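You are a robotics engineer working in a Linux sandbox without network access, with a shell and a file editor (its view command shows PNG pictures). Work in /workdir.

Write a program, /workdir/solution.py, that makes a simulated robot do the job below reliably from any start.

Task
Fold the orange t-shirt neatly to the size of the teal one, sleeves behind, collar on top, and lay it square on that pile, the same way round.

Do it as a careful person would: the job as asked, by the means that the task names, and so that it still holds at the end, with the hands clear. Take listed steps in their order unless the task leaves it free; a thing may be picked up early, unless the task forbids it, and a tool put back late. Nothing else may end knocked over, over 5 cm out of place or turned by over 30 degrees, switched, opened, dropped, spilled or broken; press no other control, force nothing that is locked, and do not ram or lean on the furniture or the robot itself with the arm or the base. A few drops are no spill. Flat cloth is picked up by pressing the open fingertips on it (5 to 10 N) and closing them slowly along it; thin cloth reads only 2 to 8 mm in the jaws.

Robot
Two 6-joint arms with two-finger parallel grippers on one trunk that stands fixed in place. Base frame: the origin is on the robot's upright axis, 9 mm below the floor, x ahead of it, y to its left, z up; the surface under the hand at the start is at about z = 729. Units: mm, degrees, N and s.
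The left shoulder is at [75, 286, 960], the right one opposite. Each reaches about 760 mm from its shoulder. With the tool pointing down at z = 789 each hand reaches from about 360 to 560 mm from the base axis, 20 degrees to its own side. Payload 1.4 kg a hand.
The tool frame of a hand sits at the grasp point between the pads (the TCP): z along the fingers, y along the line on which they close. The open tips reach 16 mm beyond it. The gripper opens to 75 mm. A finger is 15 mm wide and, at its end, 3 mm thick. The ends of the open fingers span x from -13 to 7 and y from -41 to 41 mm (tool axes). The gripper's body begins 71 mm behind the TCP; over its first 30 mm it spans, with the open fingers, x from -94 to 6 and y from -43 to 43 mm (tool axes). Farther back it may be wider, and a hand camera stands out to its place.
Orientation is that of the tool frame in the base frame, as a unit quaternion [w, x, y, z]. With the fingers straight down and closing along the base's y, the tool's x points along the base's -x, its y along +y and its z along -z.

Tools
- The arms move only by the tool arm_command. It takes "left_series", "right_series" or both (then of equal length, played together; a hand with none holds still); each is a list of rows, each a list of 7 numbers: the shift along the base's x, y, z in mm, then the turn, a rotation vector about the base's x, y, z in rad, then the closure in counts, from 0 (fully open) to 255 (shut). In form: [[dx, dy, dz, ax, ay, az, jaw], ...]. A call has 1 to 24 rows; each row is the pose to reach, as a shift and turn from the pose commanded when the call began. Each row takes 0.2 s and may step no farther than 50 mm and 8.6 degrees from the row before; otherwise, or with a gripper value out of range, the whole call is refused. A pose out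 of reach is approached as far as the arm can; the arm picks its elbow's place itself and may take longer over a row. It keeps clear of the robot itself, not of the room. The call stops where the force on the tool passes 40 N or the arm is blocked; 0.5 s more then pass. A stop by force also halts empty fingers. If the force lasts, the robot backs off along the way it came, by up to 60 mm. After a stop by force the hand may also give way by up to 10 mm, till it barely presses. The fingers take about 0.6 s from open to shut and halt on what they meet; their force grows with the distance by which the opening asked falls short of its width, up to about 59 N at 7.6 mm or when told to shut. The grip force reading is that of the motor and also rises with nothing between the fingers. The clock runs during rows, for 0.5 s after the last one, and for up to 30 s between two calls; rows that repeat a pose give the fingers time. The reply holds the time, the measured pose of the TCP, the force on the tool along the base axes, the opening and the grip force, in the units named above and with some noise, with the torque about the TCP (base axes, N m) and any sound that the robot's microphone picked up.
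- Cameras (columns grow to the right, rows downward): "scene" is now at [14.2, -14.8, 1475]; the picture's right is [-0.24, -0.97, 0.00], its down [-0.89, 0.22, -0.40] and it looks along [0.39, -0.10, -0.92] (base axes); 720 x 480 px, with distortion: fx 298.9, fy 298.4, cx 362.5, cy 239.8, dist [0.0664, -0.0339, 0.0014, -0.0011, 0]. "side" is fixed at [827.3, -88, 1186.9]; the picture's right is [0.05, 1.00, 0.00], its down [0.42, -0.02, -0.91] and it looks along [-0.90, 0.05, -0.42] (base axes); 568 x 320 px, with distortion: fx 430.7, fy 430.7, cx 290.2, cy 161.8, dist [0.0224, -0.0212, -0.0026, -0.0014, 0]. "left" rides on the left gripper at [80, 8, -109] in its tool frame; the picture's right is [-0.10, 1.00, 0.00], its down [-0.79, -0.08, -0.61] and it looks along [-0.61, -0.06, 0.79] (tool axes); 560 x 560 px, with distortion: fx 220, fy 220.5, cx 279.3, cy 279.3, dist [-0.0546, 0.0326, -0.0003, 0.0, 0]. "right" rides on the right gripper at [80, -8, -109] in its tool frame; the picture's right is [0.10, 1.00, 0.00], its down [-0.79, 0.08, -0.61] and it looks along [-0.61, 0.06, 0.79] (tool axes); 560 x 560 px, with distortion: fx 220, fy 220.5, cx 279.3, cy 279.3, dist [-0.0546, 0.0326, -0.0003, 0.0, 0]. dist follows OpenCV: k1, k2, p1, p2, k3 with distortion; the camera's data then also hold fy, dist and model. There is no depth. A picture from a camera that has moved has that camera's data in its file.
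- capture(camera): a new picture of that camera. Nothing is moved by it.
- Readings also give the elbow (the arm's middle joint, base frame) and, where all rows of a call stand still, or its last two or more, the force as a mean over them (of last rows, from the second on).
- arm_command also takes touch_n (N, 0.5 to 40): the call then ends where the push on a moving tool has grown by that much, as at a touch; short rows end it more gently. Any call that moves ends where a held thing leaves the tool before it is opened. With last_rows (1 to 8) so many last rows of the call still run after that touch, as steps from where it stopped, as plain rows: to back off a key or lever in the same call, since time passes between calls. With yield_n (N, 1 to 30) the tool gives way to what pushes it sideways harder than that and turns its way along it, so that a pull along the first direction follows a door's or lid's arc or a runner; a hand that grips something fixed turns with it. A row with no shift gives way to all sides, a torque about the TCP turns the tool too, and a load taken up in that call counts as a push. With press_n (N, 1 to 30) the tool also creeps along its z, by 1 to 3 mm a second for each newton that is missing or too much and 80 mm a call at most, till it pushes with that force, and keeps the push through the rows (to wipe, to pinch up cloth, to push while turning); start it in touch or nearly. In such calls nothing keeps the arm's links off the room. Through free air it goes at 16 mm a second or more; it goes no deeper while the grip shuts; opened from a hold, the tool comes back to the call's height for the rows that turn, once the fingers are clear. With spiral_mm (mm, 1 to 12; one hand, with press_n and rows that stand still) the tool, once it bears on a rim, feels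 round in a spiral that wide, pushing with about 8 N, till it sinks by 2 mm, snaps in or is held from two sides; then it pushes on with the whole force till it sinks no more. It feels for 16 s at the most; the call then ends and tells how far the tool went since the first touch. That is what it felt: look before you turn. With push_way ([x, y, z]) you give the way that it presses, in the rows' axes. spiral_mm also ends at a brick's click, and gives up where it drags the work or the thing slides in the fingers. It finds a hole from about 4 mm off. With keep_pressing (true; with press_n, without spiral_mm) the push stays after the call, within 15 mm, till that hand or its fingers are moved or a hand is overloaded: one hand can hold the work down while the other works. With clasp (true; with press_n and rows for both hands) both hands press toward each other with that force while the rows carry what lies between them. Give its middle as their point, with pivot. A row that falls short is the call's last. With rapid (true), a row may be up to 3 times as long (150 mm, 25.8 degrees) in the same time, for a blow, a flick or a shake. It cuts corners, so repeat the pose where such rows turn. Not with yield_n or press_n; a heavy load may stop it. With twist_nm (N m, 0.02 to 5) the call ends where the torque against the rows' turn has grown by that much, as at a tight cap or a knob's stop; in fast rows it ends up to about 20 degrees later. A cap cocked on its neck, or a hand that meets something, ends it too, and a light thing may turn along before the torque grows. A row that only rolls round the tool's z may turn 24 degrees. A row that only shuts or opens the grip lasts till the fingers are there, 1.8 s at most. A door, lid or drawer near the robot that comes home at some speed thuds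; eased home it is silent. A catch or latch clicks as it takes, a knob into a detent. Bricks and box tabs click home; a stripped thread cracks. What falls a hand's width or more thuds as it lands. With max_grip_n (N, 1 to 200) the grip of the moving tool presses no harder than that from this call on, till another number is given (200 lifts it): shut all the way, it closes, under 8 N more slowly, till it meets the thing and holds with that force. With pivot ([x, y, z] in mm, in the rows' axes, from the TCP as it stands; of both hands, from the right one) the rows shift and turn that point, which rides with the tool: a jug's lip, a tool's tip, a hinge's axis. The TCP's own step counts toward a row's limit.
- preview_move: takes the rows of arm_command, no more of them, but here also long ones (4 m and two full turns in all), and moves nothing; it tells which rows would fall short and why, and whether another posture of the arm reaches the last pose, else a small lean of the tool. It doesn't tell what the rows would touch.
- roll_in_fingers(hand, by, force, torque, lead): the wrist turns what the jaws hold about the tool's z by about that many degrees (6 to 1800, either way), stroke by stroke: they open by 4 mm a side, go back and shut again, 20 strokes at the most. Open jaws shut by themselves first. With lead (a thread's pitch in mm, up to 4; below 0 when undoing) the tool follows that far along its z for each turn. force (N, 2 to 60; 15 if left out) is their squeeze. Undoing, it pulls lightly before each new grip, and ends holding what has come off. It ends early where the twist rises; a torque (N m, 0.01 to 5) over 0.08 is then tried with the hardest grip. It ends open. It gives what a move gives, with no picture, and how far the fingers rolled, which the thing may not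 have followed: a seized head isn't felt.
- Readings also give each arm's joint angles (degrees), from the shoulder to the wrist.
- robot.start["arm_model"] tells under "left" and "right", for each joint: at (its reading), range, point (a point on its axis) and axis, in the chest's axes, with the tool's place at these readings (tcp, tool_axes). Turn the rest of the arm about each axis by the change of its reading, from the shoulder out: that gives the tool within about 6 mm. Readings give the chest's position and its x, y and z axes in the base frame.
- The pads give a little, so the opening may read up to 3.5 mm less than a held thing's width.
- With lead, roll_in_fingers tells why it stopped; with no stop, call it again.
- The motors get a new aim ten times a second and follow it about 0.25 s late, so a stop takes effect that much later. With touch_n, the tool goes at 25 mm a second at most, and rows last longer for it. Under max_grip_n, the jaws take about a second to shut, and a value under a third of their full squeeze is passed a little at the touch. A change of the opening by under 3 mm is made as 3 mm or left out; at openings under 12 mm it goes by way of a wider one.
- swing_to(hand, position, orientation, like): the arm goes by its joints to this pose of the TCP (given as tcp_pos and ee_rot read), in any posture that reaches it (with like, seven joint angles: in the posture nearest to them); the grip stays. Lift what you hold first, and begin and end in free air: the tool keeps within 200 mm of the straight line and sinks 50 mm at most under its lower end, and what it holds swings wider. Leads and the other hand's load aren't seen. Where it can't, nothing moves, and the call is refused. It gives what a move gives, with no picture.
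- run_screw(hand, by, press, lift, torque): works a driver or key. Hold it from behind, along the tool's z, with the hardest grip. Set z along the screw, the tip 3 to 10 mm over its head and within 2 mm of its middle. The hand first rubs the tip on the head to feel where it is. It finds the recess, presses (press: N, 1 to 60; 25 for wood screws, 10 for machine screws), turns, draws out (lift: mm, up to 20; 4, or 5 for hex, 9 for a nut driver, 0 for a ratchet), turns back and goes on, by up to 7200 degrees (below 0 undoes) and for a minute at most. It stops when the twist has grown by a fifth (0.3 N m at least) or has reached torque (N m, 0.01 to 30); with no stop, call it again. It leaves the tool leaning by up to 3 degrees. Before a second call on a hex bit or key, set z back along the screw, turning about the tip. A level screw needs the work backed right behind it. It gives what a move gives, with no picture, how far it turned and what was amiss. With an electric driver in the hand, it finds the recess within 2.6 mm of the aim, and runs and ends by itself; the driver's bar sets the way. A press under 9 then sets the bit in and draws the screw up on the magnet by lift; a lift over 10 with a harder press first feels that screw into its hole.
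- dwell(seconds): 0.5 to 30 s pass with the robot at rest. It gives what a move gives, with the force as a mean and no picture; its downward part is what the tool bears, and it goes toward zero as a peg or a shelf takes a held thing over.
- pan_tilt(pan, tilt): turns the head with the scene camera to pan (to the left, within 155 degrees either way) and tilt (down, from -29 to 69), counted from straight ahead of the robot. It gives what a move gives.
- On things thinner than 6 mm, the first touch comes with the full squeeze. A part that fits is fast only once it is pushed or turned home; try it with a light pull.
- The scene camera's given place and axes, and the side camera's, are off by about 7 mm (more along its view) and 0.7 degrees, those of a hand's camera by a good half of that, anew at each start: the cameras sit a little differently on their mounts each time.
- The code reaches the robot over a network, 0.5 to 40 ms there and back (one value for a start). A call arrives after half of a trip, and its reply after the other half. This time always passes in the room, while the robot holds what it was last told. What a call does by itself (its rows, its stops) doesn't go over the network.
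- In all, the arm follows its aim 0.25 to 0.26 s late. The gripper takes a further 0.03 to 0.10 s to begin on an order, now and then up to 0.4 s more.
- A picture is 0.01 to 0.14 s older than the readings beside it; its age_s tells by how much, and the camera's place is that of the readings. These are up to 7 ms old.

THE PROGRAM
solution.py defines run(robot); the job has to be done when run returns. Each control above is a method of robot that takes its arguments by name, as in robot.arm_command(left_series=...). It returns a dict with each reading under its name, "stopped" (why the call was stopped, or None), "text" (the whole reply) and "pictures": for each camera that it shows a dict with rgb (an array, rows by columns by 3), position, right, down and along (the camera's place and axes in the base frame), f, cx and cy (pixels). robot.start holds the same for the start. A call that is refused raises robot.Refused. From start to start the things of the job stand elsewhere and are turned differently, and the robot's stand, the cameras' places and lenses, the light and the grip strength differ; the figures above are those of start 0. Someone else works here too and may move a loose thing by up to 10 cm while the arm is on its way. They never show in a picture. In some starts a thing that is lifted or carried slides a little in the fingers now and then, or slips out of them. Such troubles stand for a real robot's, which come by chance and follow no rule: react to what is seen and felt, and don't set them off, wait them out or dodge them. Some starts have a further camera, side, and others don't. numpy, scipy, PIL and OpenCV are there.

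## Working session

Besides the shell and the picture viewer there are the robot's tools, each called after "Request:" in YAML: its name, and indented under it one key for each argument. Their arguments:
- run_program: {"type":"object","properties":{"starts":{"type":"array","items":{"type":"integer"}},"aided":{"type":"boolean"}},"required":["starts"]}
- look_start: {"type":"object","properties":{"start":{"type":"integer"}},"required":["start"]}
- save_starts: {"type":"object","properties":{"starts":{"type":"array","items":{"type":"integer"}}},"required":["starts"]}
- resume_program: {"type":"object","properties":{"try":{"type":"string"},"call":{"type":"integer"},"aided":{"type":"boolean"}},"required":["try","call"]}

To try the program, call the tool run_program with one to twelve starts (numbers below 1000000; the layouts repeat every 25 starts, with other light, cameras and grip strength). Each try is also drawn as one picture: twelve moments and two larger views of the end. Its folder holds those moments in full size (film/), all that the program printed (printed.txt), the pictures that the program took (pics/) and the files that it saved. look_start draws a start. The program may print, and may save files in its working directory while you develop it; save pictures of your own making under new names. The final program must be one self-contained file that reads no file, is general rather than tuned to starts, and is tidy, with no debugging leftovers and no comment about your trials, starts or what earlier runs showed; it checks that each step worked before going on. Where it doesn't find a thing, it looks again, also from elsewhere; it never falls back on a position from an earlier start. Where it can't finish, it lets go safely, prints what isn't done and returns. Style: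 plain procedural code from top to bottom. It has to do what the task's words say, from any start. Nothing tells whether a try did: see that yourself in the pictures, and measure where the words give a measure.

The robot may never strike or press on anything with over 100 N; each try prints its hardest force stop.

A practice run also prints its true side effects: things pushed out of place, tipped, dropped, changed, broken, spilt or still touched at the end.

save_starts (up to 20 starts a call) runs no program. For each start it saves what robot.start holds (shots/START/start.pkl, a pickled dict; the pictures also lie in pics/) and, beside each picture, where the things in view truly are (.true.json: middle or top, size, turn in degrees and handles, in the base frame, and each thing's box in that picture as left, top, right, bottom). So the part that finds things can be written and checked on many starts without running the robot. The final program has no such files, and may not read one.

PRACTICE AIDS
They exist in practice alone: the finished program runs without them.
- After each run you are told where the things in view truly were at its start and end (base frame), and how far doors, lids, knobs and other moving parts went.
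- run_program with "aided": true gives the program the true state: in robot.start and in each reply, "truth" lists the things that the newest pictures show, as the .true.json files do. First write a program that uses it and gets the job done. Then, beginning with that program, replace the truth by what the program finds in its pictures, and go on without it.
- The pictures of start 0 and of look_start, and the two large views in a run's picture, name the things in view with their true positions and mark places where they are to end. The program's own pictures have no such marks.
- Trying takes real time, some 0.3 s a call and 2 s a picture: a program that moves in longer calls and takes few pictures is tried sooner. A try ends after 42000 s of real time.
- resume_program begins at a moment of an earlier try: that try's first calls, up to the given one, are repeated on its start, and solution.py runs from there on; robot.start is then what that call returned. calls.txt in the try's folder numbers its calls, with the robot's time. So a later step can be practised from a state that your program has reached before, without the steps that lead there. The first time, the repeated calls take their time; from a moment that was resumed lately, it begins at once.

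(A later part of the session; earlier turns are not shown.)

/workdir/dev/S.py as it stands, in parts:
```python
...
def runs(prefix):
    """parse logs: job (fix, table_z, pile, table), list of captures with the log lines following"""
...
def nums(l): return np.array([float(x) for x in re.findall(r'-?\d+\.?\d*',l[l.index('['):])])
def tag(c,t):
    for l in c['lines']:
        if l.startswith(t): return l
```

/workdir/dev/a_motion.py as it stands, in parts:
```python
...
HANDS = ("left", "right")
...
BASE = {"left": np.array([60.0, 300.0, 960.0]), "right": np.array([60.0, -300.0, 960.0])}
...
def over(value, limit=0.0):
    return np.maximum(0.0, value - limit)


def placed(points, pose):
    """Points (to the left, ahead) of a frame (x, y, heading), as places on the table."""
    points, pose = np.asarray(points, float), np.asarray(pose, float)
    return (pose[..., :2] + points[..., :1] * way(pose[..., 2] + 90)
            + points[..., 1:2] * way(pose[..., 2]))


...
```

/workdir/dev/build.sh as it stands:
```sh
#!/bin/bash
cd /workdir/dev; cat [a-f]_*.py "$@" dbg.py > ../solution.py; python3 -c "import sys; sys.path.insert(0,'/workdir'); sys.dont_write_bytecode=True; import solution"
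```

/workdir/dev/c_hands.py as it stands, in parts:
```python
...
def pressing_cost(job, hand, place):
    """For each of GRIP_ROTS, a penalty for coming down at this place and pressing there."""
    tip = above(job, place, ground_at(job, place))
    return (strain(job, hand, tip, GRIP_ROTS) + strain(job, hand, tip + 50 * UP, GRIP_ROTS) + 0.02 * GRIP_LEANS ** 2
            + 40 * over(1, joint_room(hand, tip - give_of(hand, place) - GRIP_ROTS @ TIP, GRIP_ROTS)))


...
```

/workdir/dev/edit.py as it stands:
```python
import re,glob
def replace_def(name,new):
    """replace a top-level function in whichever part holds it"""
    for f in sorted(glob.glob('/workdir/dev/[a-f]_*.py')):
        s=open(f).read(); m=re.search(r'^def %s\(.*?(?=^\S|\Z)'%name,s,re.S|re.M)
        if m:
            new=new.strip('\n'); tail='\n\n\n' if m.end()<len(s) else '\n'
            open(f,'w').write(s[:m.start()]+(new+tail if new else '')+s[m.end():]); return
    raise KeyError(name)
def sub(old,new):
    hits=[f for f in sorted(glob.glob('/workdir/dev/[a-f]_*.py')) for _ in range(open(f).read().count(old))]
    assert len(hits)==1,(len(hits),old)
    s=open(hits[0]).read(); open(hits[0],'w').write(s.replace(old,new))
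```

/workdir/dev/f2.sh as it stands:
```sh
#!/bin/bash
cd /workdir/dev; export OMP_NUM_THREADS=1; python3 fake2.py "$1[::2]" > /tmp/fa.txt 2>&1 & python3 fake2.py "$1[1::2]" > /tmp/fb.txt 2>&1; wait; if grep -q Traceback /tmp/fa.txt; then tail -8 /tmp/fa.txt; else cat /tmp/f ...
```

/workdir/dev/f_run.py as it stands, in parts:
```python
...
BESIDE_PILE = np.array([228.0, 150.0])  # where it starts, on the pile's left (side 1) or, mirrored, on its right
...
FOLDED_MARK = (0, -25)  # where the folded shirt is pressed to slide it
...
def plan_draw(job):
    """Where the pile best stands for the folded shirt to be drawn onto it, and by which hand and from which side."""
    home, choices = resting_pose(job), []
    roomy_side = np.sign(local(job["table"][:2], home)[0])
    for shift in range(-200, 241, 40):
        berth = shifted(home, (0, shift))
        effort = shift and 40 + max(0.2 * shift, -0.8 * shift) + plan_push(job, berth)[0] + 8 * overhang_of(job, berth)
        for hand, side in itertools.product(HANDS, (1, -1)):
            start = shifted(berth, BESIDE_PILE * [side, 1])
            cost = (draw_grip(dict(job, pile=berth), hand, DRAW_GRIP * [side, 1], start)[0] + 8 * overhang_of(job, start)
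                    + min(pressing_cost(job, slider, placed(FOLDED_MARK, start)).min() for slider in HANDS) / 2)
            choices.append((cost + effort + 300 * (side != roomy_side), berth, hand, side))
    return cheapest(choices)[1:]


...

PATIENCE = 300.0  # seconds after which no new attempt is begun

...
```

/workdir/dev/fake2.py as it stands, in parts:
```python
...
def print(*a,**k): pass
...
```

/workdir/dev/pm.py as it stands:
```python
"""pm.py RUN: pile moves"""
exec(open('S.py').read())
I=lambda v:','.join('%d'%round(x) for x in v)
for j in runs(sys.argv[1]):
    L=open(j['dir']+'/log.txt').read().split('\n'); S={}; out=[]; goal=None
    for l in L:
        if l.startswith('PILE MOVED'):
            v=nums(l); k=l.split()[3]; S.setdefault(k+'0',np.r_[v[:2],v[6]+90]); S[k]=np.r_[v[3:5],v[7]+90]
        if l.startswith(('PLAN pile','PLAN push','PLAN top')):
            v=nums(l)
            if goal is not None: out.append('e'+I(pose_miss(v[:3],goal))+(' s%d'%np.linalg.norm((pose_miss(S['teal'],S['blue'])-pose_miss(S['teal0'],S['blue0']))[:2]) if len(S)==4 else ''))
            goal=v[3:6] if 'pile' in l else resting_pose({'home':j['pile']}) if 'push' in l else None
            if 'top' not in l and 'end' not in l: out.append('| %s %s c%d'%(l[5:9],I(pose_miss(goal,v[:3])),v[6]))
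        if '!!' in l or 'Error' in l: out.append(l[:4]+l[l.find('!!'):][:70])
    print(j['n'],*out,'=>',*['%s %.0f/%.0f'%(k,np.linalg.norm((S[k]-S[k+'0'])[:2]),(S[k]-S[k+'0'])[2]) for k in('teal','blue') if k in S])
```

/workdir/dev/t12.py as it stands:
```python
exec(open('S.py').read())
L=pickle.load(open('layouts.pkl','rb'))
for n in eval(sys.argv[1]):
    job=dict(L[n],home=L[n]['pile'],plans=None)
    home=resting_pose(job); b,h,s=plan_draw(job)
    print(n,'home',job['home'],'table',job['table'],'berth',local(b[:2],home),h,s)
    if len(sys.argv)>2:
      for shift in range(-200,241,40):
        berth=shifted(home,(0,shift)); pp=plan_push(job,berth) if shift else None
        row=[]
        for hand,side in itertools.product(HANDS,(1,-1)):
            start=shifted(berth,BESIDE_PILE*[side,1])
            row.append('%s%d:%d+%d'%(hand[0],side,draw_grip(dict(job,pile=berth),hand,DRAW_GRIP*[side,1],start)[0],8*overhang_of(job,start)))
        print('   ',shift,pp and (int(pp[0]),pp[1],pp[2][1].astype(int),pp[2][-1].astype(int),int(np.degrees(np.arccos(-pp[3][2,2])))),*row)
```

```bash
cd /workdir/dev && python3 pm.py 069
```

```text
344 | pile 0,-80,0 c69 e1,5,4 s2 | push -7,74,-4 c8 e2,-7,5 s4 => teal 9/5 blue 12/4
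366 | pile 0,-200,0 c45 e-4,-2,2 s1 | push -2,202,-2 c0 e9,-4,4 s26 => teal 9/5 blue 31/6
369 | pile 0,-80,0 c64 e7,4,8 s1 | push -16,74,-8 c9 e4,-6,6 s6 => teal 8/5 blue 13/6
391 | pile 0,-160,0 c43 e-7,0,0 s0 | push 6,160,0 c0 e2,-7,2 s8 => teal 7/3 blue 15/4
394 | pile 0,-80,0 c60 e-2,82,0 s0 | pile 2,-82,0 c62 e0,3,3 s2 | push -5,77,-3 c9 e0,-13,6 s4 => teal 14/5 blue 18/4
395 | pile 300,110,0 c13 e-5,11,4 s2 | pile -287,-139,-4 c73 e5,22,6 s4 | pile -3,-22,-6 c59 e6,7,9 s5 => teal 9/9 blue 10/9
```

```bash
cd /workdir/dev && python3 - <<'E'
from edit import *
sub("max(0.2 * shift, -0.8 * shift)","max(0.2 * shift, -0.5 * shift)")
sub("PATIENCE = 300.0","PATIENCE = 380.0")
sub("""                    + min(pressing_cost(job, slider, placed(FOLDED_MARK, start)).min() for slider in HANDS) / 2)""","""                    + min(pressing_cost(job, slider, placed(FOLDED_MARK, start)).min() for slider in HANDS) / 2
                    + over(np.linalg.norm(berth[:2] - BASE[hand][:2]), 560))""")
E
python3 t12.py "[16,19,20,15,4]" | sed 's/home.*berth//'; python3 smoke.py 2>&1 | tail -5; ./f2.sh "[0,1,8,13,16,20]"; ./build.sh x_res.py
```

```text
16  [   0. -200.] right 1
19  [  -0. -160.] left 1
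20  [  -0. -200.] right 1
15  [0. 0.] right 1
4  [0. 0.] right 1
[ 573.8 -359.3  130. ]
| trail c[12, 712] r59 j4 t[10, 10] | low c[9] r121 j4 t[12] ['left'] [None, 'left']
{'left': array([346.8, 136.2]), 'right': array([ 346.8, -136.2])}
(('left', 'right'), 'left', array([560., -20.,   0.]), 1)
ok
 0 t l | S1a c[17] r49 j4 | S1a c[12] r138 j4 | S2 c[8] r74 j6 | H c[188,63] r19 j4 [552 -74  25]True 1| T c[] r404 j8 
 1 t r | S1a c[17] r49 j4 | S1a c[12] r138 j4 | S2 c[8] r74 j6 | H c[187,45] r18 j7 [565   0   0]True 11| T c[] r359 j5 
 8 t l | S1a c[17] r49 j4 | S1a c[12] r138 j5 | S2 c[8] r75 j5 | H c[192,59] r19 j4 [552 -74  25]True 11| T c[] r404 j8 
13 t l | S1a c[17] r49 j4 | S1a c[12] r138 j5 | S2 c[8] r75 j5 | H c[192,45] r20 j6 [563 -29   5]True 11| T c[] r370 j8 
16 a r | S1a c[4] r27 j-27 | S1a c[23] r69 j4 | S2 c[13] r92 j4 | H c[15054,96] r22 j4 [538 207 330]True 11| T c[] r325 j5 
20 a r | S1t c[5] r26 j-29 | S1t c[10] r128 j4 | S1t c[10] r128 j4 | S2 c[13] r104 j4 | H c[7605,114] r18 j4 [457 -42 305]True 11| T c[] r288 j5 
```

Request:
run_program:
  starts: [400,401,403,406,408,411,412,413,416,420,421,423]
  aided: true

```text
start 400: the program ran to its end; ended at 301 s after 156 calls; force stops 0; side effects: none; picture: runs/070_start400/film.png
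truly, at the start (base frame, mm): orange t-shirt middle [343.0, -12.0, 749.0], its own corners (two of the hem, then the upper outer ends) [[311.0, -31.0, 721.0], [359.0, -30.0, 721.0], [416.0, -67.0, 720.0], [294.0, 70.0, 720.0]], the middle of its top edge [391.0, 31.0, 721.0], 20% lying open; folded teal t-shirt middle [385.0, -482.0, 751.0], turned -90.0 degrees; folded blue t-shirt middle [383.0, -479.0, 729.0], turned -93.0 degrees
truly, at the end (base frame, mm): orange t-shirt middle [379.0, -484.0, 774.0], its own corners (two of the hem, then the upper outer ends) [[474.0, -438.0, 770.0], [446.0, -486.0, 774.0], [407.0, -435.0, 780.0], [352.0, -472.0, 767.0]], the middle of its top edge [493.0, -472.0, 763.0], 26% lying open; folded teal t-shirt middle [385.0, -482.0, 751.0], turned -90.0 degrees; folded blue t-shirt middle [383.0, -479.0, 729.0], turned -93.0 degrees

start 401: the program ran to its end; ended at 320 s after 176 calls; force stops 0; side effects: none; picture: runs/070_start401/film.png
truly, at the start (base frame, mm): orange t-shirt middle [417.0, 59.0, 759.0], its own corners (two of the hem, then the upper outer ends) [[392.0, 86.0, 731.0], [403.0, 39.0, 731.0], [379.0, -24.0, 730.0], [488.0, 123.0, 730.0]], the middle of its top edge [470.0, 20.0, 731.0], 21% lying open; folded teal t-shirt middle [266.0, -283.0, 760.0], turned -121.0 degrees; folded blue t-shirt middle [271.0, -276.0, 739.0], turned -123.0 degrees
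truly, at the end (base frame, mm): orange t-shirt middle [284.0, -278.0, 784.0], its own corners (two of the hem, then the upper outer ends) [[371.0, -301.0, 777.0], [362.0, -333.0, 782.0], [288.0, -232.0, 779.0], [268.0, -325.0, 792.0]], the middle of its top edge [370.0, -343.0, 776.0], 24% lying open; folded teal t-shirt middle [299.0, -281.0, 760.0], turned -121.0 degrees; folded blue t-shirt middle [310.0, -275.0, 739.0], turned -120.0 degrees

start 403: the program ran to its end; ended at 392 s after 207 calls; force stops 0; side effects: none; picture: runs/070_start403/film.png
truly, at the start (base frame, mm): orange t-shirt middle [358.0, -102.0, 754.0], its own corners (two of the hem, then the upper outer ends) [[323.0, -113.0, 725.0], [369.0, -123.0, 725.0], [417.0, -171.0, 725.0], [329.0, -11.0, 725.0]], the middle of its top edge [415.0, -70.0, 725.0], 21% lying open; folded teal t-shirt middle [417.0, -384.0, 755.0], turned -63.0 degrees; folded blue t-shirt middle [413.0, -386.0, 734.0], turned -66.0 degrees
truly, at the end (base frame, mm): orange t-shirt middle [406.0, -18.0, 730.0], its own corners (two of the hem, then the upper outer ends) [[389.0, 55.0, 726.0], [285.0, 215.0, 730.0], [602.0, 109.0, 735.0], [320.0, -271.0, 725.0]], the middle of its top edge [527.0, -132.0, 726.0], 72% lying open; folded teal t-shirt middle [417.0, -384.0, 755.0], turned -63.0 degrees; folded blue t-shirt middle [413.0, -386.0, 734.0], turned -66.0 degrees

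start 406: the program ran to its end; ended at 449 s after 231 calls; force stops 0; side effects: none; picture: runs/070_start406/film.png
truly, at the start (base frame, mm): orange t-shirt middle [559.0, 140.0, 748.0], its own corners (two of the hem, then the upper outer ends) [[527.0, 158.0, 720.0], [551.0, 117.0, 720.0], [547.0, 50.0, 719.0], [606.0, 223.0, 719.0]], the middle of its top edge [621.0, 119.0, 719.0], 21% lying open; folded teal t-shirt middle [366.0, -252.0, 749.0], turned -120.0 degrees; folded blue t-shirt middle [371.0, -245.0, 728.0], turned -123.0 degrees
truly, at the end (base frame, mm): orange t-shirt middle [352.0, -261.0, 772.0], its own corners (two of the hem, then the upper outer ends) [[448.0, -274.0, 768.0], [429.0, -343.0, 769.0], [299.0, -243.0, 770.0], [353.0, -289.0, 781.0]], the middle of its top edge [441.0, -325.0, 774.0], 28% lying open; folded teal t-shirt middle [365.0, -252.0, 749.0], turned -120.0 degrees; folded blue t-shirt middle [371.0, -245.0, 728.0], turned -123.0 degrees

start 408: the program ran to its end; ended at 330 s after 168 calls; force stops 0; side effects: none; picture: runs/070_start408/film.png
truly, at the start (base frame, mm): orange t-shirt middle [364.0, -25.0, 743.0], its own corners (two of the hem, then the upper outer ends) [[332.0, -7.0, 715.0], [356.0, -48.0, 715.0], [352.0, -115.0, 714.0], [413.0, 57.0, 714.0]], the middle of its top edge [426.0, -46.0, 715.0], 20% lying open; folded teal t-shirt middle [150.0, -403.0, 744.0], turned -121.0 degrees; folded blue t-shirt middle [155.0, -396.0, 723.0], turned -123.0 degrees
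truly, at the end (base frame, mm): orange t-shirt middle [174.0, -408.0, 767.0], its own corners (two of the hem, then the upper outer ends) [[282.0, -422.0, 767.0], [243.0, -442.0, 761.0], [222.0, -390.0, 770.0], [171.0, -365.0, 764.0]], the middle of its top edge [266.0, -458.0, 759.0], 26% lying open; folded teal t-shirt middle [185.0, -407.0, 744.0], turned -118.0 degrees; folded blue t-shirt middle [196.0, -404.0, 723.0], turned -120.0 degrees

start 411: the program ran to its end; ended at 390 s after 203 calls; force stops 0; side effects: none; picture: runs/070_start411/film.png
truly, at the start (base frame, mm): orange t-shirt middle [468.0, 25.0, 758.0], its own corners (two of the hem, then the upper outer ends) [[432.0, 30.0, 730.0], [469.0, 0.0, 730.0], [489.0, -64.0, 729.0], [485.0, 119.0, 729.0]], the middle of its top edge [534.0, 26.0, 729.0], 21% lying open; folded teal t-shirt middle [522.0, -360.0, 759.0], turned -62.0 degrees; folded blue t-shirt middle [519.0, -358.0, 738.0], turned -64.0 degrees
truly, at the end (base frame, mm): orange t-shirt middle [425.0, -20.0, 740.0], its own corners (two of the hem, then the upper outer ends) [[380.0, -86.0, 735.0], [519.0, -105.0, 730.0], [548.0, -185.0, 731.0], [344.0, 220.0, 749.0]], the middle of its top edge [529.0, 57.0, 730.0], 48% lying open; folded teal t-shirt middle [522.0, -360.0, 759.0], turned -62.0 degrees

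start 412: the program ran to its end; ended at 466 s after 218 calls; force stops 0; side effects: none; picture: runs/070_start412/film.png
truly, at the start (base frame, mm): orange t-shirt middle [381.0, 243.0, 756.0], its own corners (two of the hem, then the upper outer ends) [[348.0, 226.0, 728.0], [395.0, 223.0, 728.0], [450.0, 182.0, 727.0], [339.0, 329.0, 727.0]], the middle of its top edge [433.0, 282.0, 728.0], 20% lying open; folded teal t-shirt middle [473.0, -75.0, 757.0], turned -112.0 degrees; folded blue t-shirt middle [472.0, -69.0, 736.0], turned -115.0 degrees
truly, at the end (base frame, mm): orange t-shirt middle [454.0, -69.0, 780.0], its own corners (two of the hem, then the upper outer ends) [[556.0, -61.0, 777.0], [525.0, -143.0, 778.0], [410.0, -94.0, 776.0], [443.0, -113.0, 792.0]], the middle of its top edge [550.0, -133.0, 770.0], 28% lying open

start 413: the program ran to its end; ended at 321 s after 173 calls; force stops 0; side effects: guest tee is still touched; picture: runs/070_start413/film.png
truly, at the start (base frame, mm): orange t-shirt middle [502.0, 3.0, 757.0], its own corners (two of the hem, then the upper outer ends) [[478.0, 32.0, 728.0], [486.0, -15.0, 728.0], [458.0, -77.0, 728.0], [576.0, 63.0, 728.0]], the middle of its top edge [552.0, -39.0, 728.0], 21% lying open; folded teal t-shirt middle [207.0, -337.0, 758.0], turned -104.0 degrees; folded blue t-shirt middle [203.0, -335.0, 737.0], turned -106.0 degrees
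truly, at the end (base frame, mm): orange t-shirt middle [226.0, -355.0, 782.0], its own corners (two of the hem, then the upper outer ends) [[322.0, -291.0, 773.0], [302.0, -362.0, 779.0], [242.0, -284.0, 794.0], [240.0, -393.0, 778.0]], the middle of its top edge [337.0, -342.0, 770.0], 25% lying open; folded teal t-shirt middle [238.0, -348.0, 758.0], turned -91.0 degrees; folded blue t-shirt middle [242.0, -348.0, 737.0], turned -97.0 degrees

start 416: the program ran to its end; ended at 389 s after 222 calls; force stops 0; side effects: none; picture: runs/070_start416/film.png
truly, at the start (base frame, mm): orange t-shirt middle [381.0, 139.0, 756.0], its own corners (two of the hem, then the upper outer ends) [[349.0, 122.0, 728.0], [396.0, 119.0, 728.0], [451.0, 79.0, 727.0], [338.0, 224.0, 727.0]], the middle of its top edge [433.0, 179.0, 728.0], 21% lying open
truly, at the end (base frame, mm): orange t-shirt middle [568.0, 292.0, 733.0], its own corners (two of the hem, then the upper outer ends) [[470.0, 114.0, 728.0], [638.0, 124.0, 753.0], [608.0, 335.0, 727.0], [360.0, 447.0, 737.0]], the middle of its top edge [618.0, 476.0, 728.0], 70% lying open

start 420: the program ran to its end; ended at 409 s after 206 calls; force stops 0; side effects: guest tee on the floor; guest pile was pushed out of place; picture: runs/070_start420/film.png
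truly, at the start (base frame, mm): orange t-shirt middle [311.0, 167.0, 741.0], its own corners (two of the hem, then the upper outer ends) [[299.0, 132.0, 712.0], [335.0, 162.0, 712.0], [403.0, 169.0, 712.0], [222.0, 201.0, 712.0]], the middle of its top edge [322.0, 231.0, 712.0], 21% lying open; folded teal t-shirt middle [661.0, 78.0, 742.0], turned -55.0 degrees; folded blue t-shirt middle [657.0, 78.0, 721.0], turned -58.0 degrees
truly, at the end (base frame, mm): orange t-shirt middle [309.0, -43.0, 23.0], its own corners (two of the hem, then the upper outer ends) [[326.0, -62.0, 4.0], [347.0, -118.0, -7.0], [246.0, -35.0, -3.0], [297.0, 6.0, 17.0]], the middle of its top edge [248.0, -127.0, -2.0], 20% lying open

start 421: the program ran to its end; ended at 389 s after 197 calls; force stops 0; side effects: none; picture: runs/070_start421/film.png
truly, at the start (base frame, mm): orange t-shirt middle [434.0, 268.0, 758.0], its own corners (two of the hem, then the upper outer ends) [[398.0, 275.0, 730.0], [433.0, 244.0, 730.0], [451.0, 179.0, 729.0], [453.0, 362.0, 729.0]], the middle of its top edge [499.0, 268.0, 730.0], 21% lying open; folded teal t-shirt middle [458.0, -170.0, 759.0], turned -94.0 degrees; folded blue t-shirt middle [457.0, -169.0, 738.0], turned -96.0 degrees
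truly, at the end (base frame, mm): orange t-shirt middle [563.0, 173.0, 736.0], its own corners (two of the hem, then the upper outer ends) [[680.0, 392.0, 740.0], [443.0, 337.0, 744.0], [420.0, -5.0, 737.0], [531.0, 225.0, 729.0]], the middle of its top edge [561.0, 6.0, 730.0], 61% lying open

start 423: the program ran to its end; ended at 307 s after 159 calls; force stops 0; side effects: none; picture: runs/070_start423/film.png
truly, at the start (base frame, mm): orange t-shirt middle [519.0, -94.0, 748.0], its own corners (two of the hem, then the upper outer ends) [[483.0, -98.0, 719.0], [526.0, -118.0, 719.0], [562.0, -175.0, 719.0], [511.0, 1.0, 719.0]], the middle of its top edge [582.0, -76.0, 719.0], 21% lying open; folded teal t-shirt middle [464.0, -458.0, 749.0], turned -110.0 degrees; folded blue t-shirt middle [462.0, -451.0, 728.0], turned -113.0 degrees
truly, at the end (base frame, mm): orange t-shirt middle [451.0, -446.0, 772.0], its own corners (two of the hem, then the upper outer ends) [[547.0, -431.0, 769.0], [533.0, -458.0, 769.0], [496.0, -403.0, 773.0], [448.0, -418.0, 767.0]], the middle of its top edge [553.0, -492.0, 763.0], 26% lying open; folded teal t-shirt middle [464.0, -458.0, 749.0], turned -110.0 degrees; folded blue t-shirt middle [462.0, -451.0, 728.0], turned -113.0 degrees
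```

```bash
cd /workdir/dev && mkdir -p bak/r70 && cp [a-f]_*.py bak/r70/ && python3 sum.py 070
```

```text
400 t300.8 make_room sp 402 HEM 285 (21 w101 m0.82) S1@64 side side S2@94 H4@106 sl sl T@127 NEAT push_home NEAT
401 t319.6 make_room sp 398 HEM 249 (20 w101 m0.85) S1@67 side side S2@97 H4@109 sl sl PM127:100 sl T@135 NEAT push_home PM160:64 PM166:7 NEAT
403 t391.8 make_room sp 405 HEM 283 (24 w102 m0.77) S1@67 side side S2@97 H4@109 sl sl T@130 UNNEAT take_off_pile draw_nearer make_room BAD:pile low1 445 low1 426 low1 513 Not done: the t-shirt is not folded.
406 t448.8 make_room sp 402 low1 381 low1 378 low1 255 low1 432 HEM 293 (23 w101 m0.74) S1@124 side side S2@154 H4@166 sl sl sl sl sl T@202 NEAT push_home NEAT
408 t329.8 make_room sp 377 HEM 283 (23 w101 m0.80) S1@64 side side S2@94 H4@106 sl sl PM124:160 PM125:25 sl T@132 NEAT push_home PM157:121 PM158:31 NEAT
411 t389.8 make_room sp 375 HEM 253 (19 w102 m0.86) S1@63 side side S2@93 H4@105 sl sl T@126 UNNEAT take_off_pile draw_nearer make_room BAD:pile low1 263 low1 305 low1 286 Not done: the t-shirt is not folded.
412 t465.5 make_room sl PM40:194 PM41:53 sp 411 !reach61 HEM 285 !reach72 (20 w102 m0.81) S1@73 side side S2@103 H4@115 sl !body124 miss sl sl sl sl PM156:14 sl sl sl sl !reach177 T@181 NEAT push_home PM207:135 PM208:87 NEAT
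413 t321.1 make_room sp 366 HEM 275 (31 w97 m0.77) S1@63 side side S2@93 H4@105 sl sl PM123:144 sl T@131 NEAT push_home PM156:101 PM163:16 NEAT
416 t388.8 make_room sp 413 HEM 296 (56 w84 m0.22) S1@68 side !reach79 set_down low1 415 low2 345 low1 452 low1 414 HEM 290 (58 w81 m0.24) S1@153 !reach161 miss side !reach175 sp !reach182 miss sp 477 low1 336 Not done: the t-shirt is not folded.
420 t409.1 make_room sl PM41:133 PM42:190 sp 422 low1 349 low1 409 HEM 273 (73 w107 m0.48) (48 w108 m0.54) S1@111 side side S2@141 H4@153 sl sl sl sl sl PM186:180 PM187:246 PM188:5 sl Not done: the t-shirt is not on the pile (the orange t-shirt
421 t388.9 make_room sp 448 HEM 289 (32 w92 m0.81) S1@68 side side S2@98 H4@110 sl sl sl sl T@141 T@149 UNNEAT take_off_pile draw_nearer make_room BAD:pile low1 439 Not done: the t-shirt is not folded.
423 t307.3 make_room sp 403 HEM 281 (14 w100 m0.79) S1@67 side side S2@97 H4@109 sl sl T@130 NEAT push_home NEAT
```

```bash
cd /workdir/dev && python3 pl.py 070 T 6 "" 250 2>&1 | tail -3; for d in ../runs/070_*; do echo ${d##*start} $(grep -h "PLAN top\|PLAN short" $d/log.txt | sed -E 's/PLAN //; s/top ([0-9]+ [0-9]+ [0-9]+) \[[^]]*\]/top \1/; s/\.[0-9]*//g; s/ +/ /g'); done; cat pl.py
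```

```text
400 short [-1 -4] top 185 219 8 [-2 -4 3] top 184 224 7 [-2 -3 4 ] top 184 224 7 [-1 -4 4]
401 short [-1 -3] top 176 218 5 [-6 -9 3] top 177 222 8 [-5 -9 4 ] top 177 220 7 [-5 -8 4]
403 short [-4 -1] top 198 218 3 [7 2 8 ] top 196 223 5 [10 -4 5]
406 short [-1 -4] top 191 215 4 [-8 9 -0] top 192 224 5 [-9 -2 -1] top 192 224 5 [-9 -2 -0]
408 short [-0 -3] top 183 223 11 [-7 -8 -0] top 183 226 6 [-7 -7 -0 ] top 186 218 6 [-9 -1 -0]
411 short [-0 -2] top 210 213 5 [ 6 -3 6] top 207 220 2 [ 7 -10 4]
412 short [-4 -6] top 196 224 9 [ 1 -8 -3] top 196 228 8 [ 2 -10 -2] top 190 229 5 [-2 -9 1]
413 short [-1 -4 ] top 172 219 4 [-8 -6 3] top 173 221 4 [-8 -7 3] top 172 218 3 [-7 -8 -0]
416
420
421 short [-2 -3 ] top 198 223 9 [ 10 -15 12] top 200 226 6 [ 12 -15 11]
423 short [-1 -3] top 189 224 6 [ 11 -10 -0] top 190 228 7 [11 -9 -0] top 189 228 7 [11 -9 -0]
"""pl.py RUN names cols [starts] [size]: plan views of the PLAN/CLOSE/end pictures with these names"""
from S import *
names=sys.argv[2].split(','); cols=int(sys.argv[3]); N=int(sys.argv[5]) if len(sys.argv)>5 else 1500//cols; ims=[]
for r in sys.argv[1].split(','):
  for j in runs(r):
    if len(sys.argv)>4 and sys.argv[4] and j['n'] not in eval(sys.argv[4]): continue
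    for c in j['caps']:
        for l in c['lines']:
            w=l.split()
            if len(w)>2 and w[0] in('PLAN','CLOSE','STEP') and w[1] in names:
                v=nums(l); H=150 if w[0]!='PLAN' or w[1] in('packet','top') else 250; z=v[3] if w[0]=='CLOSE' else 56 if w[1] in('end','top') else 10
                im=plan(pic(j,c),v[:3],(H,H),2*H/N,j['table_z']+z)[:N,:N].copy(); q=lambda v:tuple((N/2+np.array(v)*N/2/H).astype(int).tolist())
                if H==150: cv2.rectangle(im,q((-92,-111)),q((92,111)),(0,0,255))
                if w[1] in('collar','neck'): cv2.circle(im,q((0,-100)),2,(0,0,255))
                ims.append(label(im,'%d '%j['n']+l[len(w[0])+1:l.index('[')].replace('collar ','')))
save('m.png',montage(ims[:48],cols))
```

View /workdir/tmp/m.png

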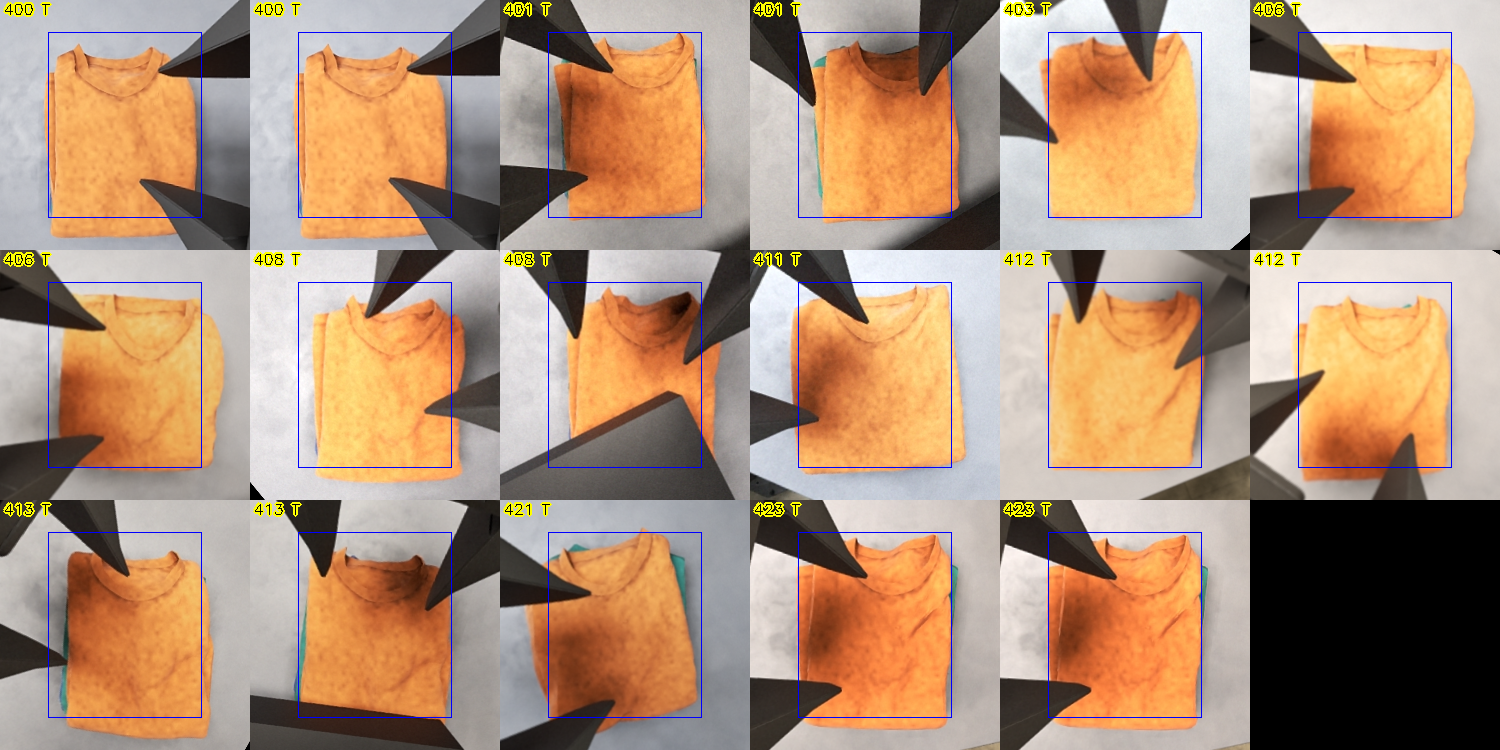

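```bash
cd /workdir/dev && cat > t15.py <<'E'
exec(open('S.py').read())
for r in sys.argv[1].split(','):
  for j in runs(r):
    L=open(j['dir']+'/log.txt').read().split('\n'); pk=None; done=False; w=None
    for k,l in enumerate(L):
        if l.startswith('PLAN packet'): pk=l
        if l.startswith('<< pinch'): pin=l; w=L[k-1].split()[-1]
        if l.startswith('PLAN top') and not done:
            done=True; a=[float(x) for x in pk.split()[2:5]]; v=nums(pk); side=v[6]; st=BESIDE_PILE*[side,1]+v[3:5]; t=nums(l)
            drawdir=np.degrees(np.arctan2(st[1],abs(st[0]))); gd=np.degrees(np.arctan2(54,a[0]/2-18))
            print(j['n'],'size',a[:2],'miss',v[3:6],'side',int(side),'pred %.0f'%(side*(gd-drawdir)),'->',l.split()[2:4],t[3:6],w,pin.split(']')[1])
E
python3 t15.py 064,070
```

```text
376 size [202.0, 209.0] miss [ 9.1 -4.2  0.8] side 1 pred 1 -> ['194', '205'] [-9.1 -2.   0.2] w6.7  yaw-25 lean-10 True
379 size [202.0, 214.0] miss [ 3.   0.6 -3.9] side 1 pred -0 -> ['270', '211'] [ 38.4 -15.1   4.9] w6.2  yaw-35 lean25 True
383 size [177.0, 213.0] miss [17.6 -2.2  2.2] side 1 pred 6 -> ['198', '204'] [-9.3  2.   9.1] w6.7  yaw-25 lean-0 True
384 size [199.0, 218.0] miss [-3.2  5.2  0.8] side 1 pred -1 -> ['197', '219'] [-8.9  6.4  0.6] w6.2  yaw-80 lean-0 True
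387 size [201.0, 218.0] miss [ 3.   3.6 -0. ] side 1 pred -0 -> ['195', '216'] [ -7.5 -14.9   4.9] w6.0  yaw-35 lean34 True
388 size [187.0, 234.0] miss [7.2 0.9 3.7] side 1 pred 3 -> ['197', '233'] [-15.9  -0.7   2.3] w6.7  yaw-25 lean-10 True
391 size [200.0, 223.0] miss [-13.1  -8.4  -4.1] side 1 pred -0 -> ['235', '217'] [  9.8 -16.2   7.1] w6.3  yaw10 lean36 True
392 size [194.0, 220.0] miss [4.5 1.5 2.6] side 1 pred 1 -> ['182', '219'] [-10.9 -11.4   2.6] w8.0  yaw-60 lean0 True
396 size [185.0, 208.0] miss [ 7.2  0.1 -0.9] side 1 pred 3 -> ['200', '200'] [ 9.3 -7.1 12. ] w7.0  yaw-10 lean27 True
399 size [185.0, 211.0] miss [ 9.7  1.6 -1.1] side 1 pred 3 -> ['196', '211'] [-17.8  -9.4   2.9] w7.8  yaw-20 lean-0 True
400 size [175.0, 218.0] miss [10.  -0.6  1.9] side 1 pred 6 -> ['185', '219'] [-2.  -4.7  4. ] w7.2  yaw-10 lean0 True
401 size [173.0, 220.0] miss [ 9.8 -2.1  2.6] side 1 pred 6 -> ['176', '218'] [-6.5 -9.4  3.4] w7.6  yaw-40 lean-0 True
403 size [178.0, 223.0] miss [ 0.5 -6.4  1.4] side 1 pred 5 -> ['198', '218'] [7.4 2.4 8. ] w7.0  yaw15 lean0 True
406 size [189.0, 215.0] miss [ 3.9 -4.   3.7] side 1 pred 3 -> ['191', '215'] [-8.5  9.5 -0.1] w9.2  yaw-40 lean0 True
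408 size [174.0, 235.0] miss [14.7  6.8  1.7] side 1 pred 5 -> ['183', '223'] [-7.8 -8.2 -0.6] w6.0  yaw-45 lean-0 True
411 size [193.0, 219.0] miss [14.1 20.8 -0.5] side 1 pred -1 -> ['210', '213'] [ 6.1 -3.4  6.8] w6.8  yaw15 lean5 True
412 size [190.0, 229.0] miss [21.5  1.9  7.5] side 1 pred 4 -> ['196', '224'] [ 1.6 -8.4 -3.2] w7.8  yaw-65 lean39 True
413 size [177.0, 219.0] miss [ 3.7  0.9 -0.1] side 1 pred 4 -> ['172', '219'] [-8.7 -6.8  3.1] w8.6  yaw-30 lean0 True
421 size [189.0, 206.0] miss [-6.4 -4.3 -1.9] side 1 pred 2 -> ['198', '223'] [ 10.1 -15.2  12.9] w5.7  yaw-20 lean25 True
423 size [178.0, 233.0] miss [10.  -1.9  3.6] side 1 pred 5 -> ['189', '224'] [ 11.3 -10.7  -0.2] w7.3  yaw-30 lean20 True
```

```bash
cd /workdir/dev && grep -h "PLAN p\|>> slide\|PLAN strip\|!!" ../runs/070_start420/log.txt | cut -c1-170 | grep -v ">> slide"; grep -h SURVEY ../runs/070_start420/log.txt; echo; grep -h "PLAN p\|PLAN strip\|!!" ../runs/070_start412/log.txt | cut -c1-230; echo;  grep -h "PLAN p\|PLAN strip\|!!" ../runs/070_start406/log.txt | cut -c1-130; python3 pl.py 070 packet,strip 7 "[420]" 210
```

```text
PLAN pile [654.59  78.58  35.1 ] [571.76 387.68  35.1 ] 11 {'left': array([28.17, 10.31])}
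PLAN strip 197 430 [592.98   9.6   77.54] [188.73 192.2  190.25 187.86 187.86 186.78 178.53 172.67 173.54]
PLAN strip 187 435 [445.37  94.07 160.27] [181.63 186.21 184.72 184.18 182.83 180.95 177.19 169.51 166.42]
PLAN packet 206 207 7 [642.28  39.05 328.91] [-253.26   17.29  -66.28] right 1
PLAN packet 202 214 2 [441.76 186.59 390.09] [-17.12 -61.57  -5.1 ] right 1
PLAN packet 201 224 3 [441.05 188.48 392.23] [-15.16 -61.06  -2.95] right 1
PLAN pile [583.28 390.78  39.09] [491.01 -36.72  35.19] 6 {'left': array([-18.77, -23.4 ])}
PLAN packet 201 222 3 [434.7  189.91 395.87] [ -0.77 -85.44   1.38] right 1
SURVEY 709.8510492392265 [654.46  78.53  35.19] [478.01 242.01  51.  ] [-2.79  3.12 -6.51 -0.84  0.1   0.3 ]

PLAN pile [474.28 -75.47 -22.54] [ 354.28 -283.31  -22.54] 0 {'right': array([-29.75,  -3.89])}
#61 t95.6 arm_c n1 | l [670 304 754] F[0 0 1] w39.6 | r [599 -89 760] F[0 0 0] w40.5 !! right hand out of reach, approached as far as the arm can: row 1 (row 1: the arm can't take that pose from this posture; short by 0.0 mm and 3
#72 t121.0 arm_c n6 | l [ 675  165 1221] F[ 5 -2  4] w3.3 | r [ 672 -126 1215] F[-3 -1  0] w3.6 !! right hand out of reach, approached as far as the arm can: row 6 (row 6: the arm is stretched; short by 10.0 mm and 0.0 degrees)
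PLAN strip 194 441 [561.1  168.38  69.03] [171.59 177.91 181.21 182.36 182.8  184.66 188.24 185.66 184.23]
PLAN strip 193 439 [422.54  50.34 172.37] [166.53 176.44 178.43 180.14 182.12 187.81 188.34 185.82 183.31]
#124 t250.2 arm_c n5 | l [252 141 749] F[0 0 2] w43.8 | r [222   7 755] F[ 0 -1  2] w44.1 !! right hand out of reach, approached as far as the arm can: row 2 (row 2: the arm would meet the robot's body; short by 9.0 mm and 1.0 deg
PLAN strip 192 442 [418.89  49.55 172.95] [174.14 178.11 179.85 181.58 183.08 185.55 186.29 185.55 182.32]
PLAN packet 190 228 13 [583.12  31.66 351.37] [-87.47 -89.63  13.7 ] left 1
PLAN pile [ 349.16 -289.78  -23.25] [473.89 -75.4  -22.33] 0 {'right': array([29.78,  3.63])}
PLAN pile [ 350.1  -287.94  -23.26] [473.89 -75.4  -22.33] 0 {'right': array([29.78,  3.63])}
PLAN pile [ 350.13 -287.8   -23.35] [473.89 -75.4  -22.33] 0 {'right': array([29.78,  3.59])}
PLAN packet 190 230 16 [686.21  72.02 347.27] [225.38   3.41  12.15] left 1
PLAN packet 190 227 16 [ 598.76 -110.81  342.8 ] [22.7   1.25  7.63] left 1
PLAN packet 190 227 16 [ 598.94 -110.79  342.81] [22.86  1.1   7.71] left 1
PLAN packet 190 229 15 [ 598.23 -111.23  342.81] [22.23  0.7   7.71] left 1
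#177 t385.6 arm_c n24 | r [566 -98 828] F[ 0 -1  1] w75.0 !! right hand out of reach, approached as far as the arm can: row 3 (row 3: joint 4 at its end (1 is at the shoulder); short by 19.0 mm and 2.0 degrees)
PLAN packet 190 229 15 [ 598.58 -111.46  342.79] [21.52  1.94  7.49] left 1
PLAN push [ 362.5  -274.82  -24.2 ] [-226.8   -27.28   -1.88] 36 right

PLAN strip 182 431 [636.75  47.6   72.62] [180.39 179.08 172.05 175.15 172.16 163.93 162.62 162.62 162.5 ]
PLAN strip 179 437 [466.9   -5.97 174.84] [171.29 177.09 177.09 174.73 172.74 165.13 163.32 162.78 160.79]
PLAN packet 189 219 6 [631.81  -7.3  352.77] [114.43 -37.5   22.  ] right 1
PLAN packet 190 215 5 [ 603.77 -112.39  339.62] [ 8.72 -9.86  8.71] right 1
PLAN packet 190 214 5 [ 604.65 -114.99  337.48] [ 6.83 -7.75  6.53] right 1
PLAN packet 189 215 6 [ 606.67 -118.55  336.02] [ 5.02 -4.94  5.24] right 1
PLAN packet 189 215 5 [ 606.38 -119.21  334.7 ] [ 3.9  -4.02  3.7 ] right 1
```

View /workdir/tmp/m.png

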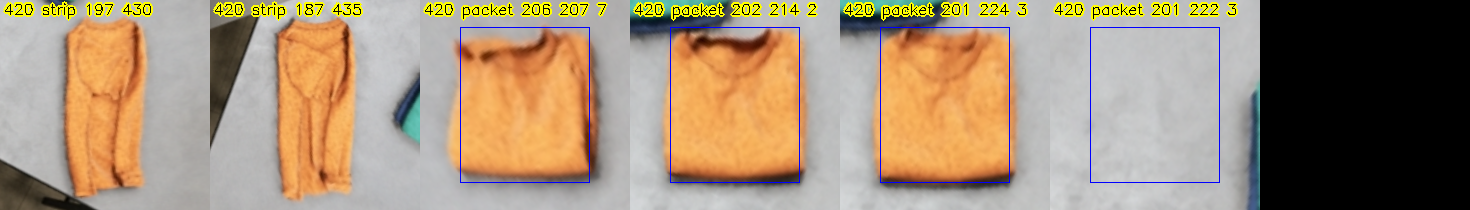

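```bash
cd /workdir/dev && grep -h -A8 "PLAN pile" ../runs/070_start412/log.txt | grep -v "capture\|>>\|n1[01] | l" | cut -c1-130 | head -24; grep SURVEY ../runs/070_start412/log.txt; sed -n '148,151p' ../runs/070_start412/calls.txt | cut -c1-300
```

```text
PLAN pile [474.28 -75.47 -22.54] [ 354.28 -283.31  -22.54] 0 {'right': array([-29.75,  -3.89])}
#40 t58.5 arm_c n10 | r [452 -99 882] F[-8 -2 -1] w75.0
PILE MOVED folded teal t-shirt [473.0, -75.0, 757.0] [378.0, -244.0, 755.0] -112.0 -113.0
PILE MOVED folded blue t-shirt [472.0, -69.0, 736.0] [377.0, -238.0, 736.0] -115.0 -115.0
#41 t64.4 arm_c n24 | r [ 362 -273  779] F[4 3 8] w74.7
PILE MOVED folded teal t-shirt [378.0, -244.0, 755.0] [349.0, -288.0, 757.0] -113.0 -114.0
PILE MOVED folded blue t-shirt [377.0, -238.0, 736.0] [347.0, -280.0, 736.0] -115.0 -117.0
#42 t67.2 arm_c n11 | r [ 326 -318  908] F[ 1  0 -2] w75.0
--
PLAN pile [ 349.16 -289.78  -23.25] [473.89 -75.4  -22.33] 0 {'right': array([29.78,  3.63])}
#146 t296.7 arm_c n6 | r [ 353 -257  903] F[0 0 3] w75.0
#147 t302.6 arm_c n24 | r [463 -53 772] F[-7 -4  1] w75.0
#148 t305.9 arm_c n14 | r [481 -33 933] F[6 4 2] w75.0
PLAN pile [ 350.1  -287.94  -23.26] [473.89 -75.4  -22.33] 0 {'right': array([29.78,  3.63])}
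#151 t310.9 arm_c n6 | r [ 353 -257  904] F[-1  0  1] w75.0
#152 t316.8 arm_c n24 | r [463 -52 773] F[-6 -4  1] w75.0
#153 t320.1 arm_c n14 | r [482 -32 939] F[-4 -1 -1] w75.0
PLAN pile [ 350.13 -287.8   -23.35] [473.89 -75.4  -22.33] 0 {'right': array([29.78,  3.59])}
#156 t325.1 arm_c n6 | r [ 354 -259  907] F[3 0 1] w75.0
PILE MOVED folded blue t-shirt [348.0, -278.0, 736.0] [353.0, -268.0, 736.0] -117.0 -118.0
PILE MOVED folded teal t-shirt [350.0, -286.0, 757.0] [356.0, -273.0, 757.0] -114.0 -116.0
#157 t330.9 arm_c n24 | r [463 -54 772] F[-6 -6  1] w75.0
#158 t334.4 arm_c n14 | r [482 -30 936] F[8 4 2] w75.0
SURVEY 725.8027209352821 [473.89 -75.4  -22.33] [533.97 153.77  -3.  ] [ -5.74   0.52 -11.14  -0.2   -0.5   -1.05]
148 305.9 s arm_command
149 308.5 s arm_command
150 308.5 s capture
151 310.9 s arm_command
```

```bash
cd /workdir/dev && cat > t16.py <<'E'
exec(open('S.py').read())
for j in runs(sys.argv[1]):
    print(j['n'],int(j['table_z']),'packet',[int(c['truth'][3]-j['table_z']) for c in j['caps'] if tag(c,'PLAN packet')],'top',[int(c['truth'][3]-j['table_z']-42) for c in j['caps'] if tag(c,'PLAN top')])
E
python3 t16.py 070; grep -h -A4 ">> pat_down" ../runs/070_start413/log.txt | cut -c1-100; python3 - <<'E'
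import cv2,glob,numpy as np
ims=[]
for n in (413,400):
    im=cv2.imread(f'/workdir/runs/070_start{n}/film.png'); ims.append(im[-490:])
cv2.imwrite('/workdir/tmp/m.png',np.vstack(ims))
E
```

```text
400 718 packet [53, 53] top [39, 36, 36]
401 730 packet [37, 36] top [38, 31, 31]
403 723 packet [41, 42] top [37, 31]
406 717 packet [54, 49, 49, 49, 49] top [47, 42, 42]
408 712 packet [50, 52] top [36, 34, 34]
411 727 packet [37, 36] top [40, 30]
412 725 packet [52, 50, 50, 50, 50, 50] top [40, 32, 32]
413 723 packet [46, 46] top [42, 37, 37]
416 726 packet [] top []
420 709 packet [54, 55, 49, -635] top []
421 727 packet [46, 53, 55, 57] top [42, 36]
423 716 packet [42, 37] top [36, 34, 34]
>> pat_down
#145 t277.9 arm_c n5 | r [ 273 -379  876] F[-1 -1  2] w74.5
#146 t283.9 arm_c n24 | r [ 291 -325  795] F[ 0 -1  4] w74.5
#147 t287.6 arm_c n16 | r [ 293 -295  833] F[ 1  0 -2] w74.5
#148 t288.3 arm_c n1 | r [ 293 -294  833] F[ 0  1 -2] w74.5
```

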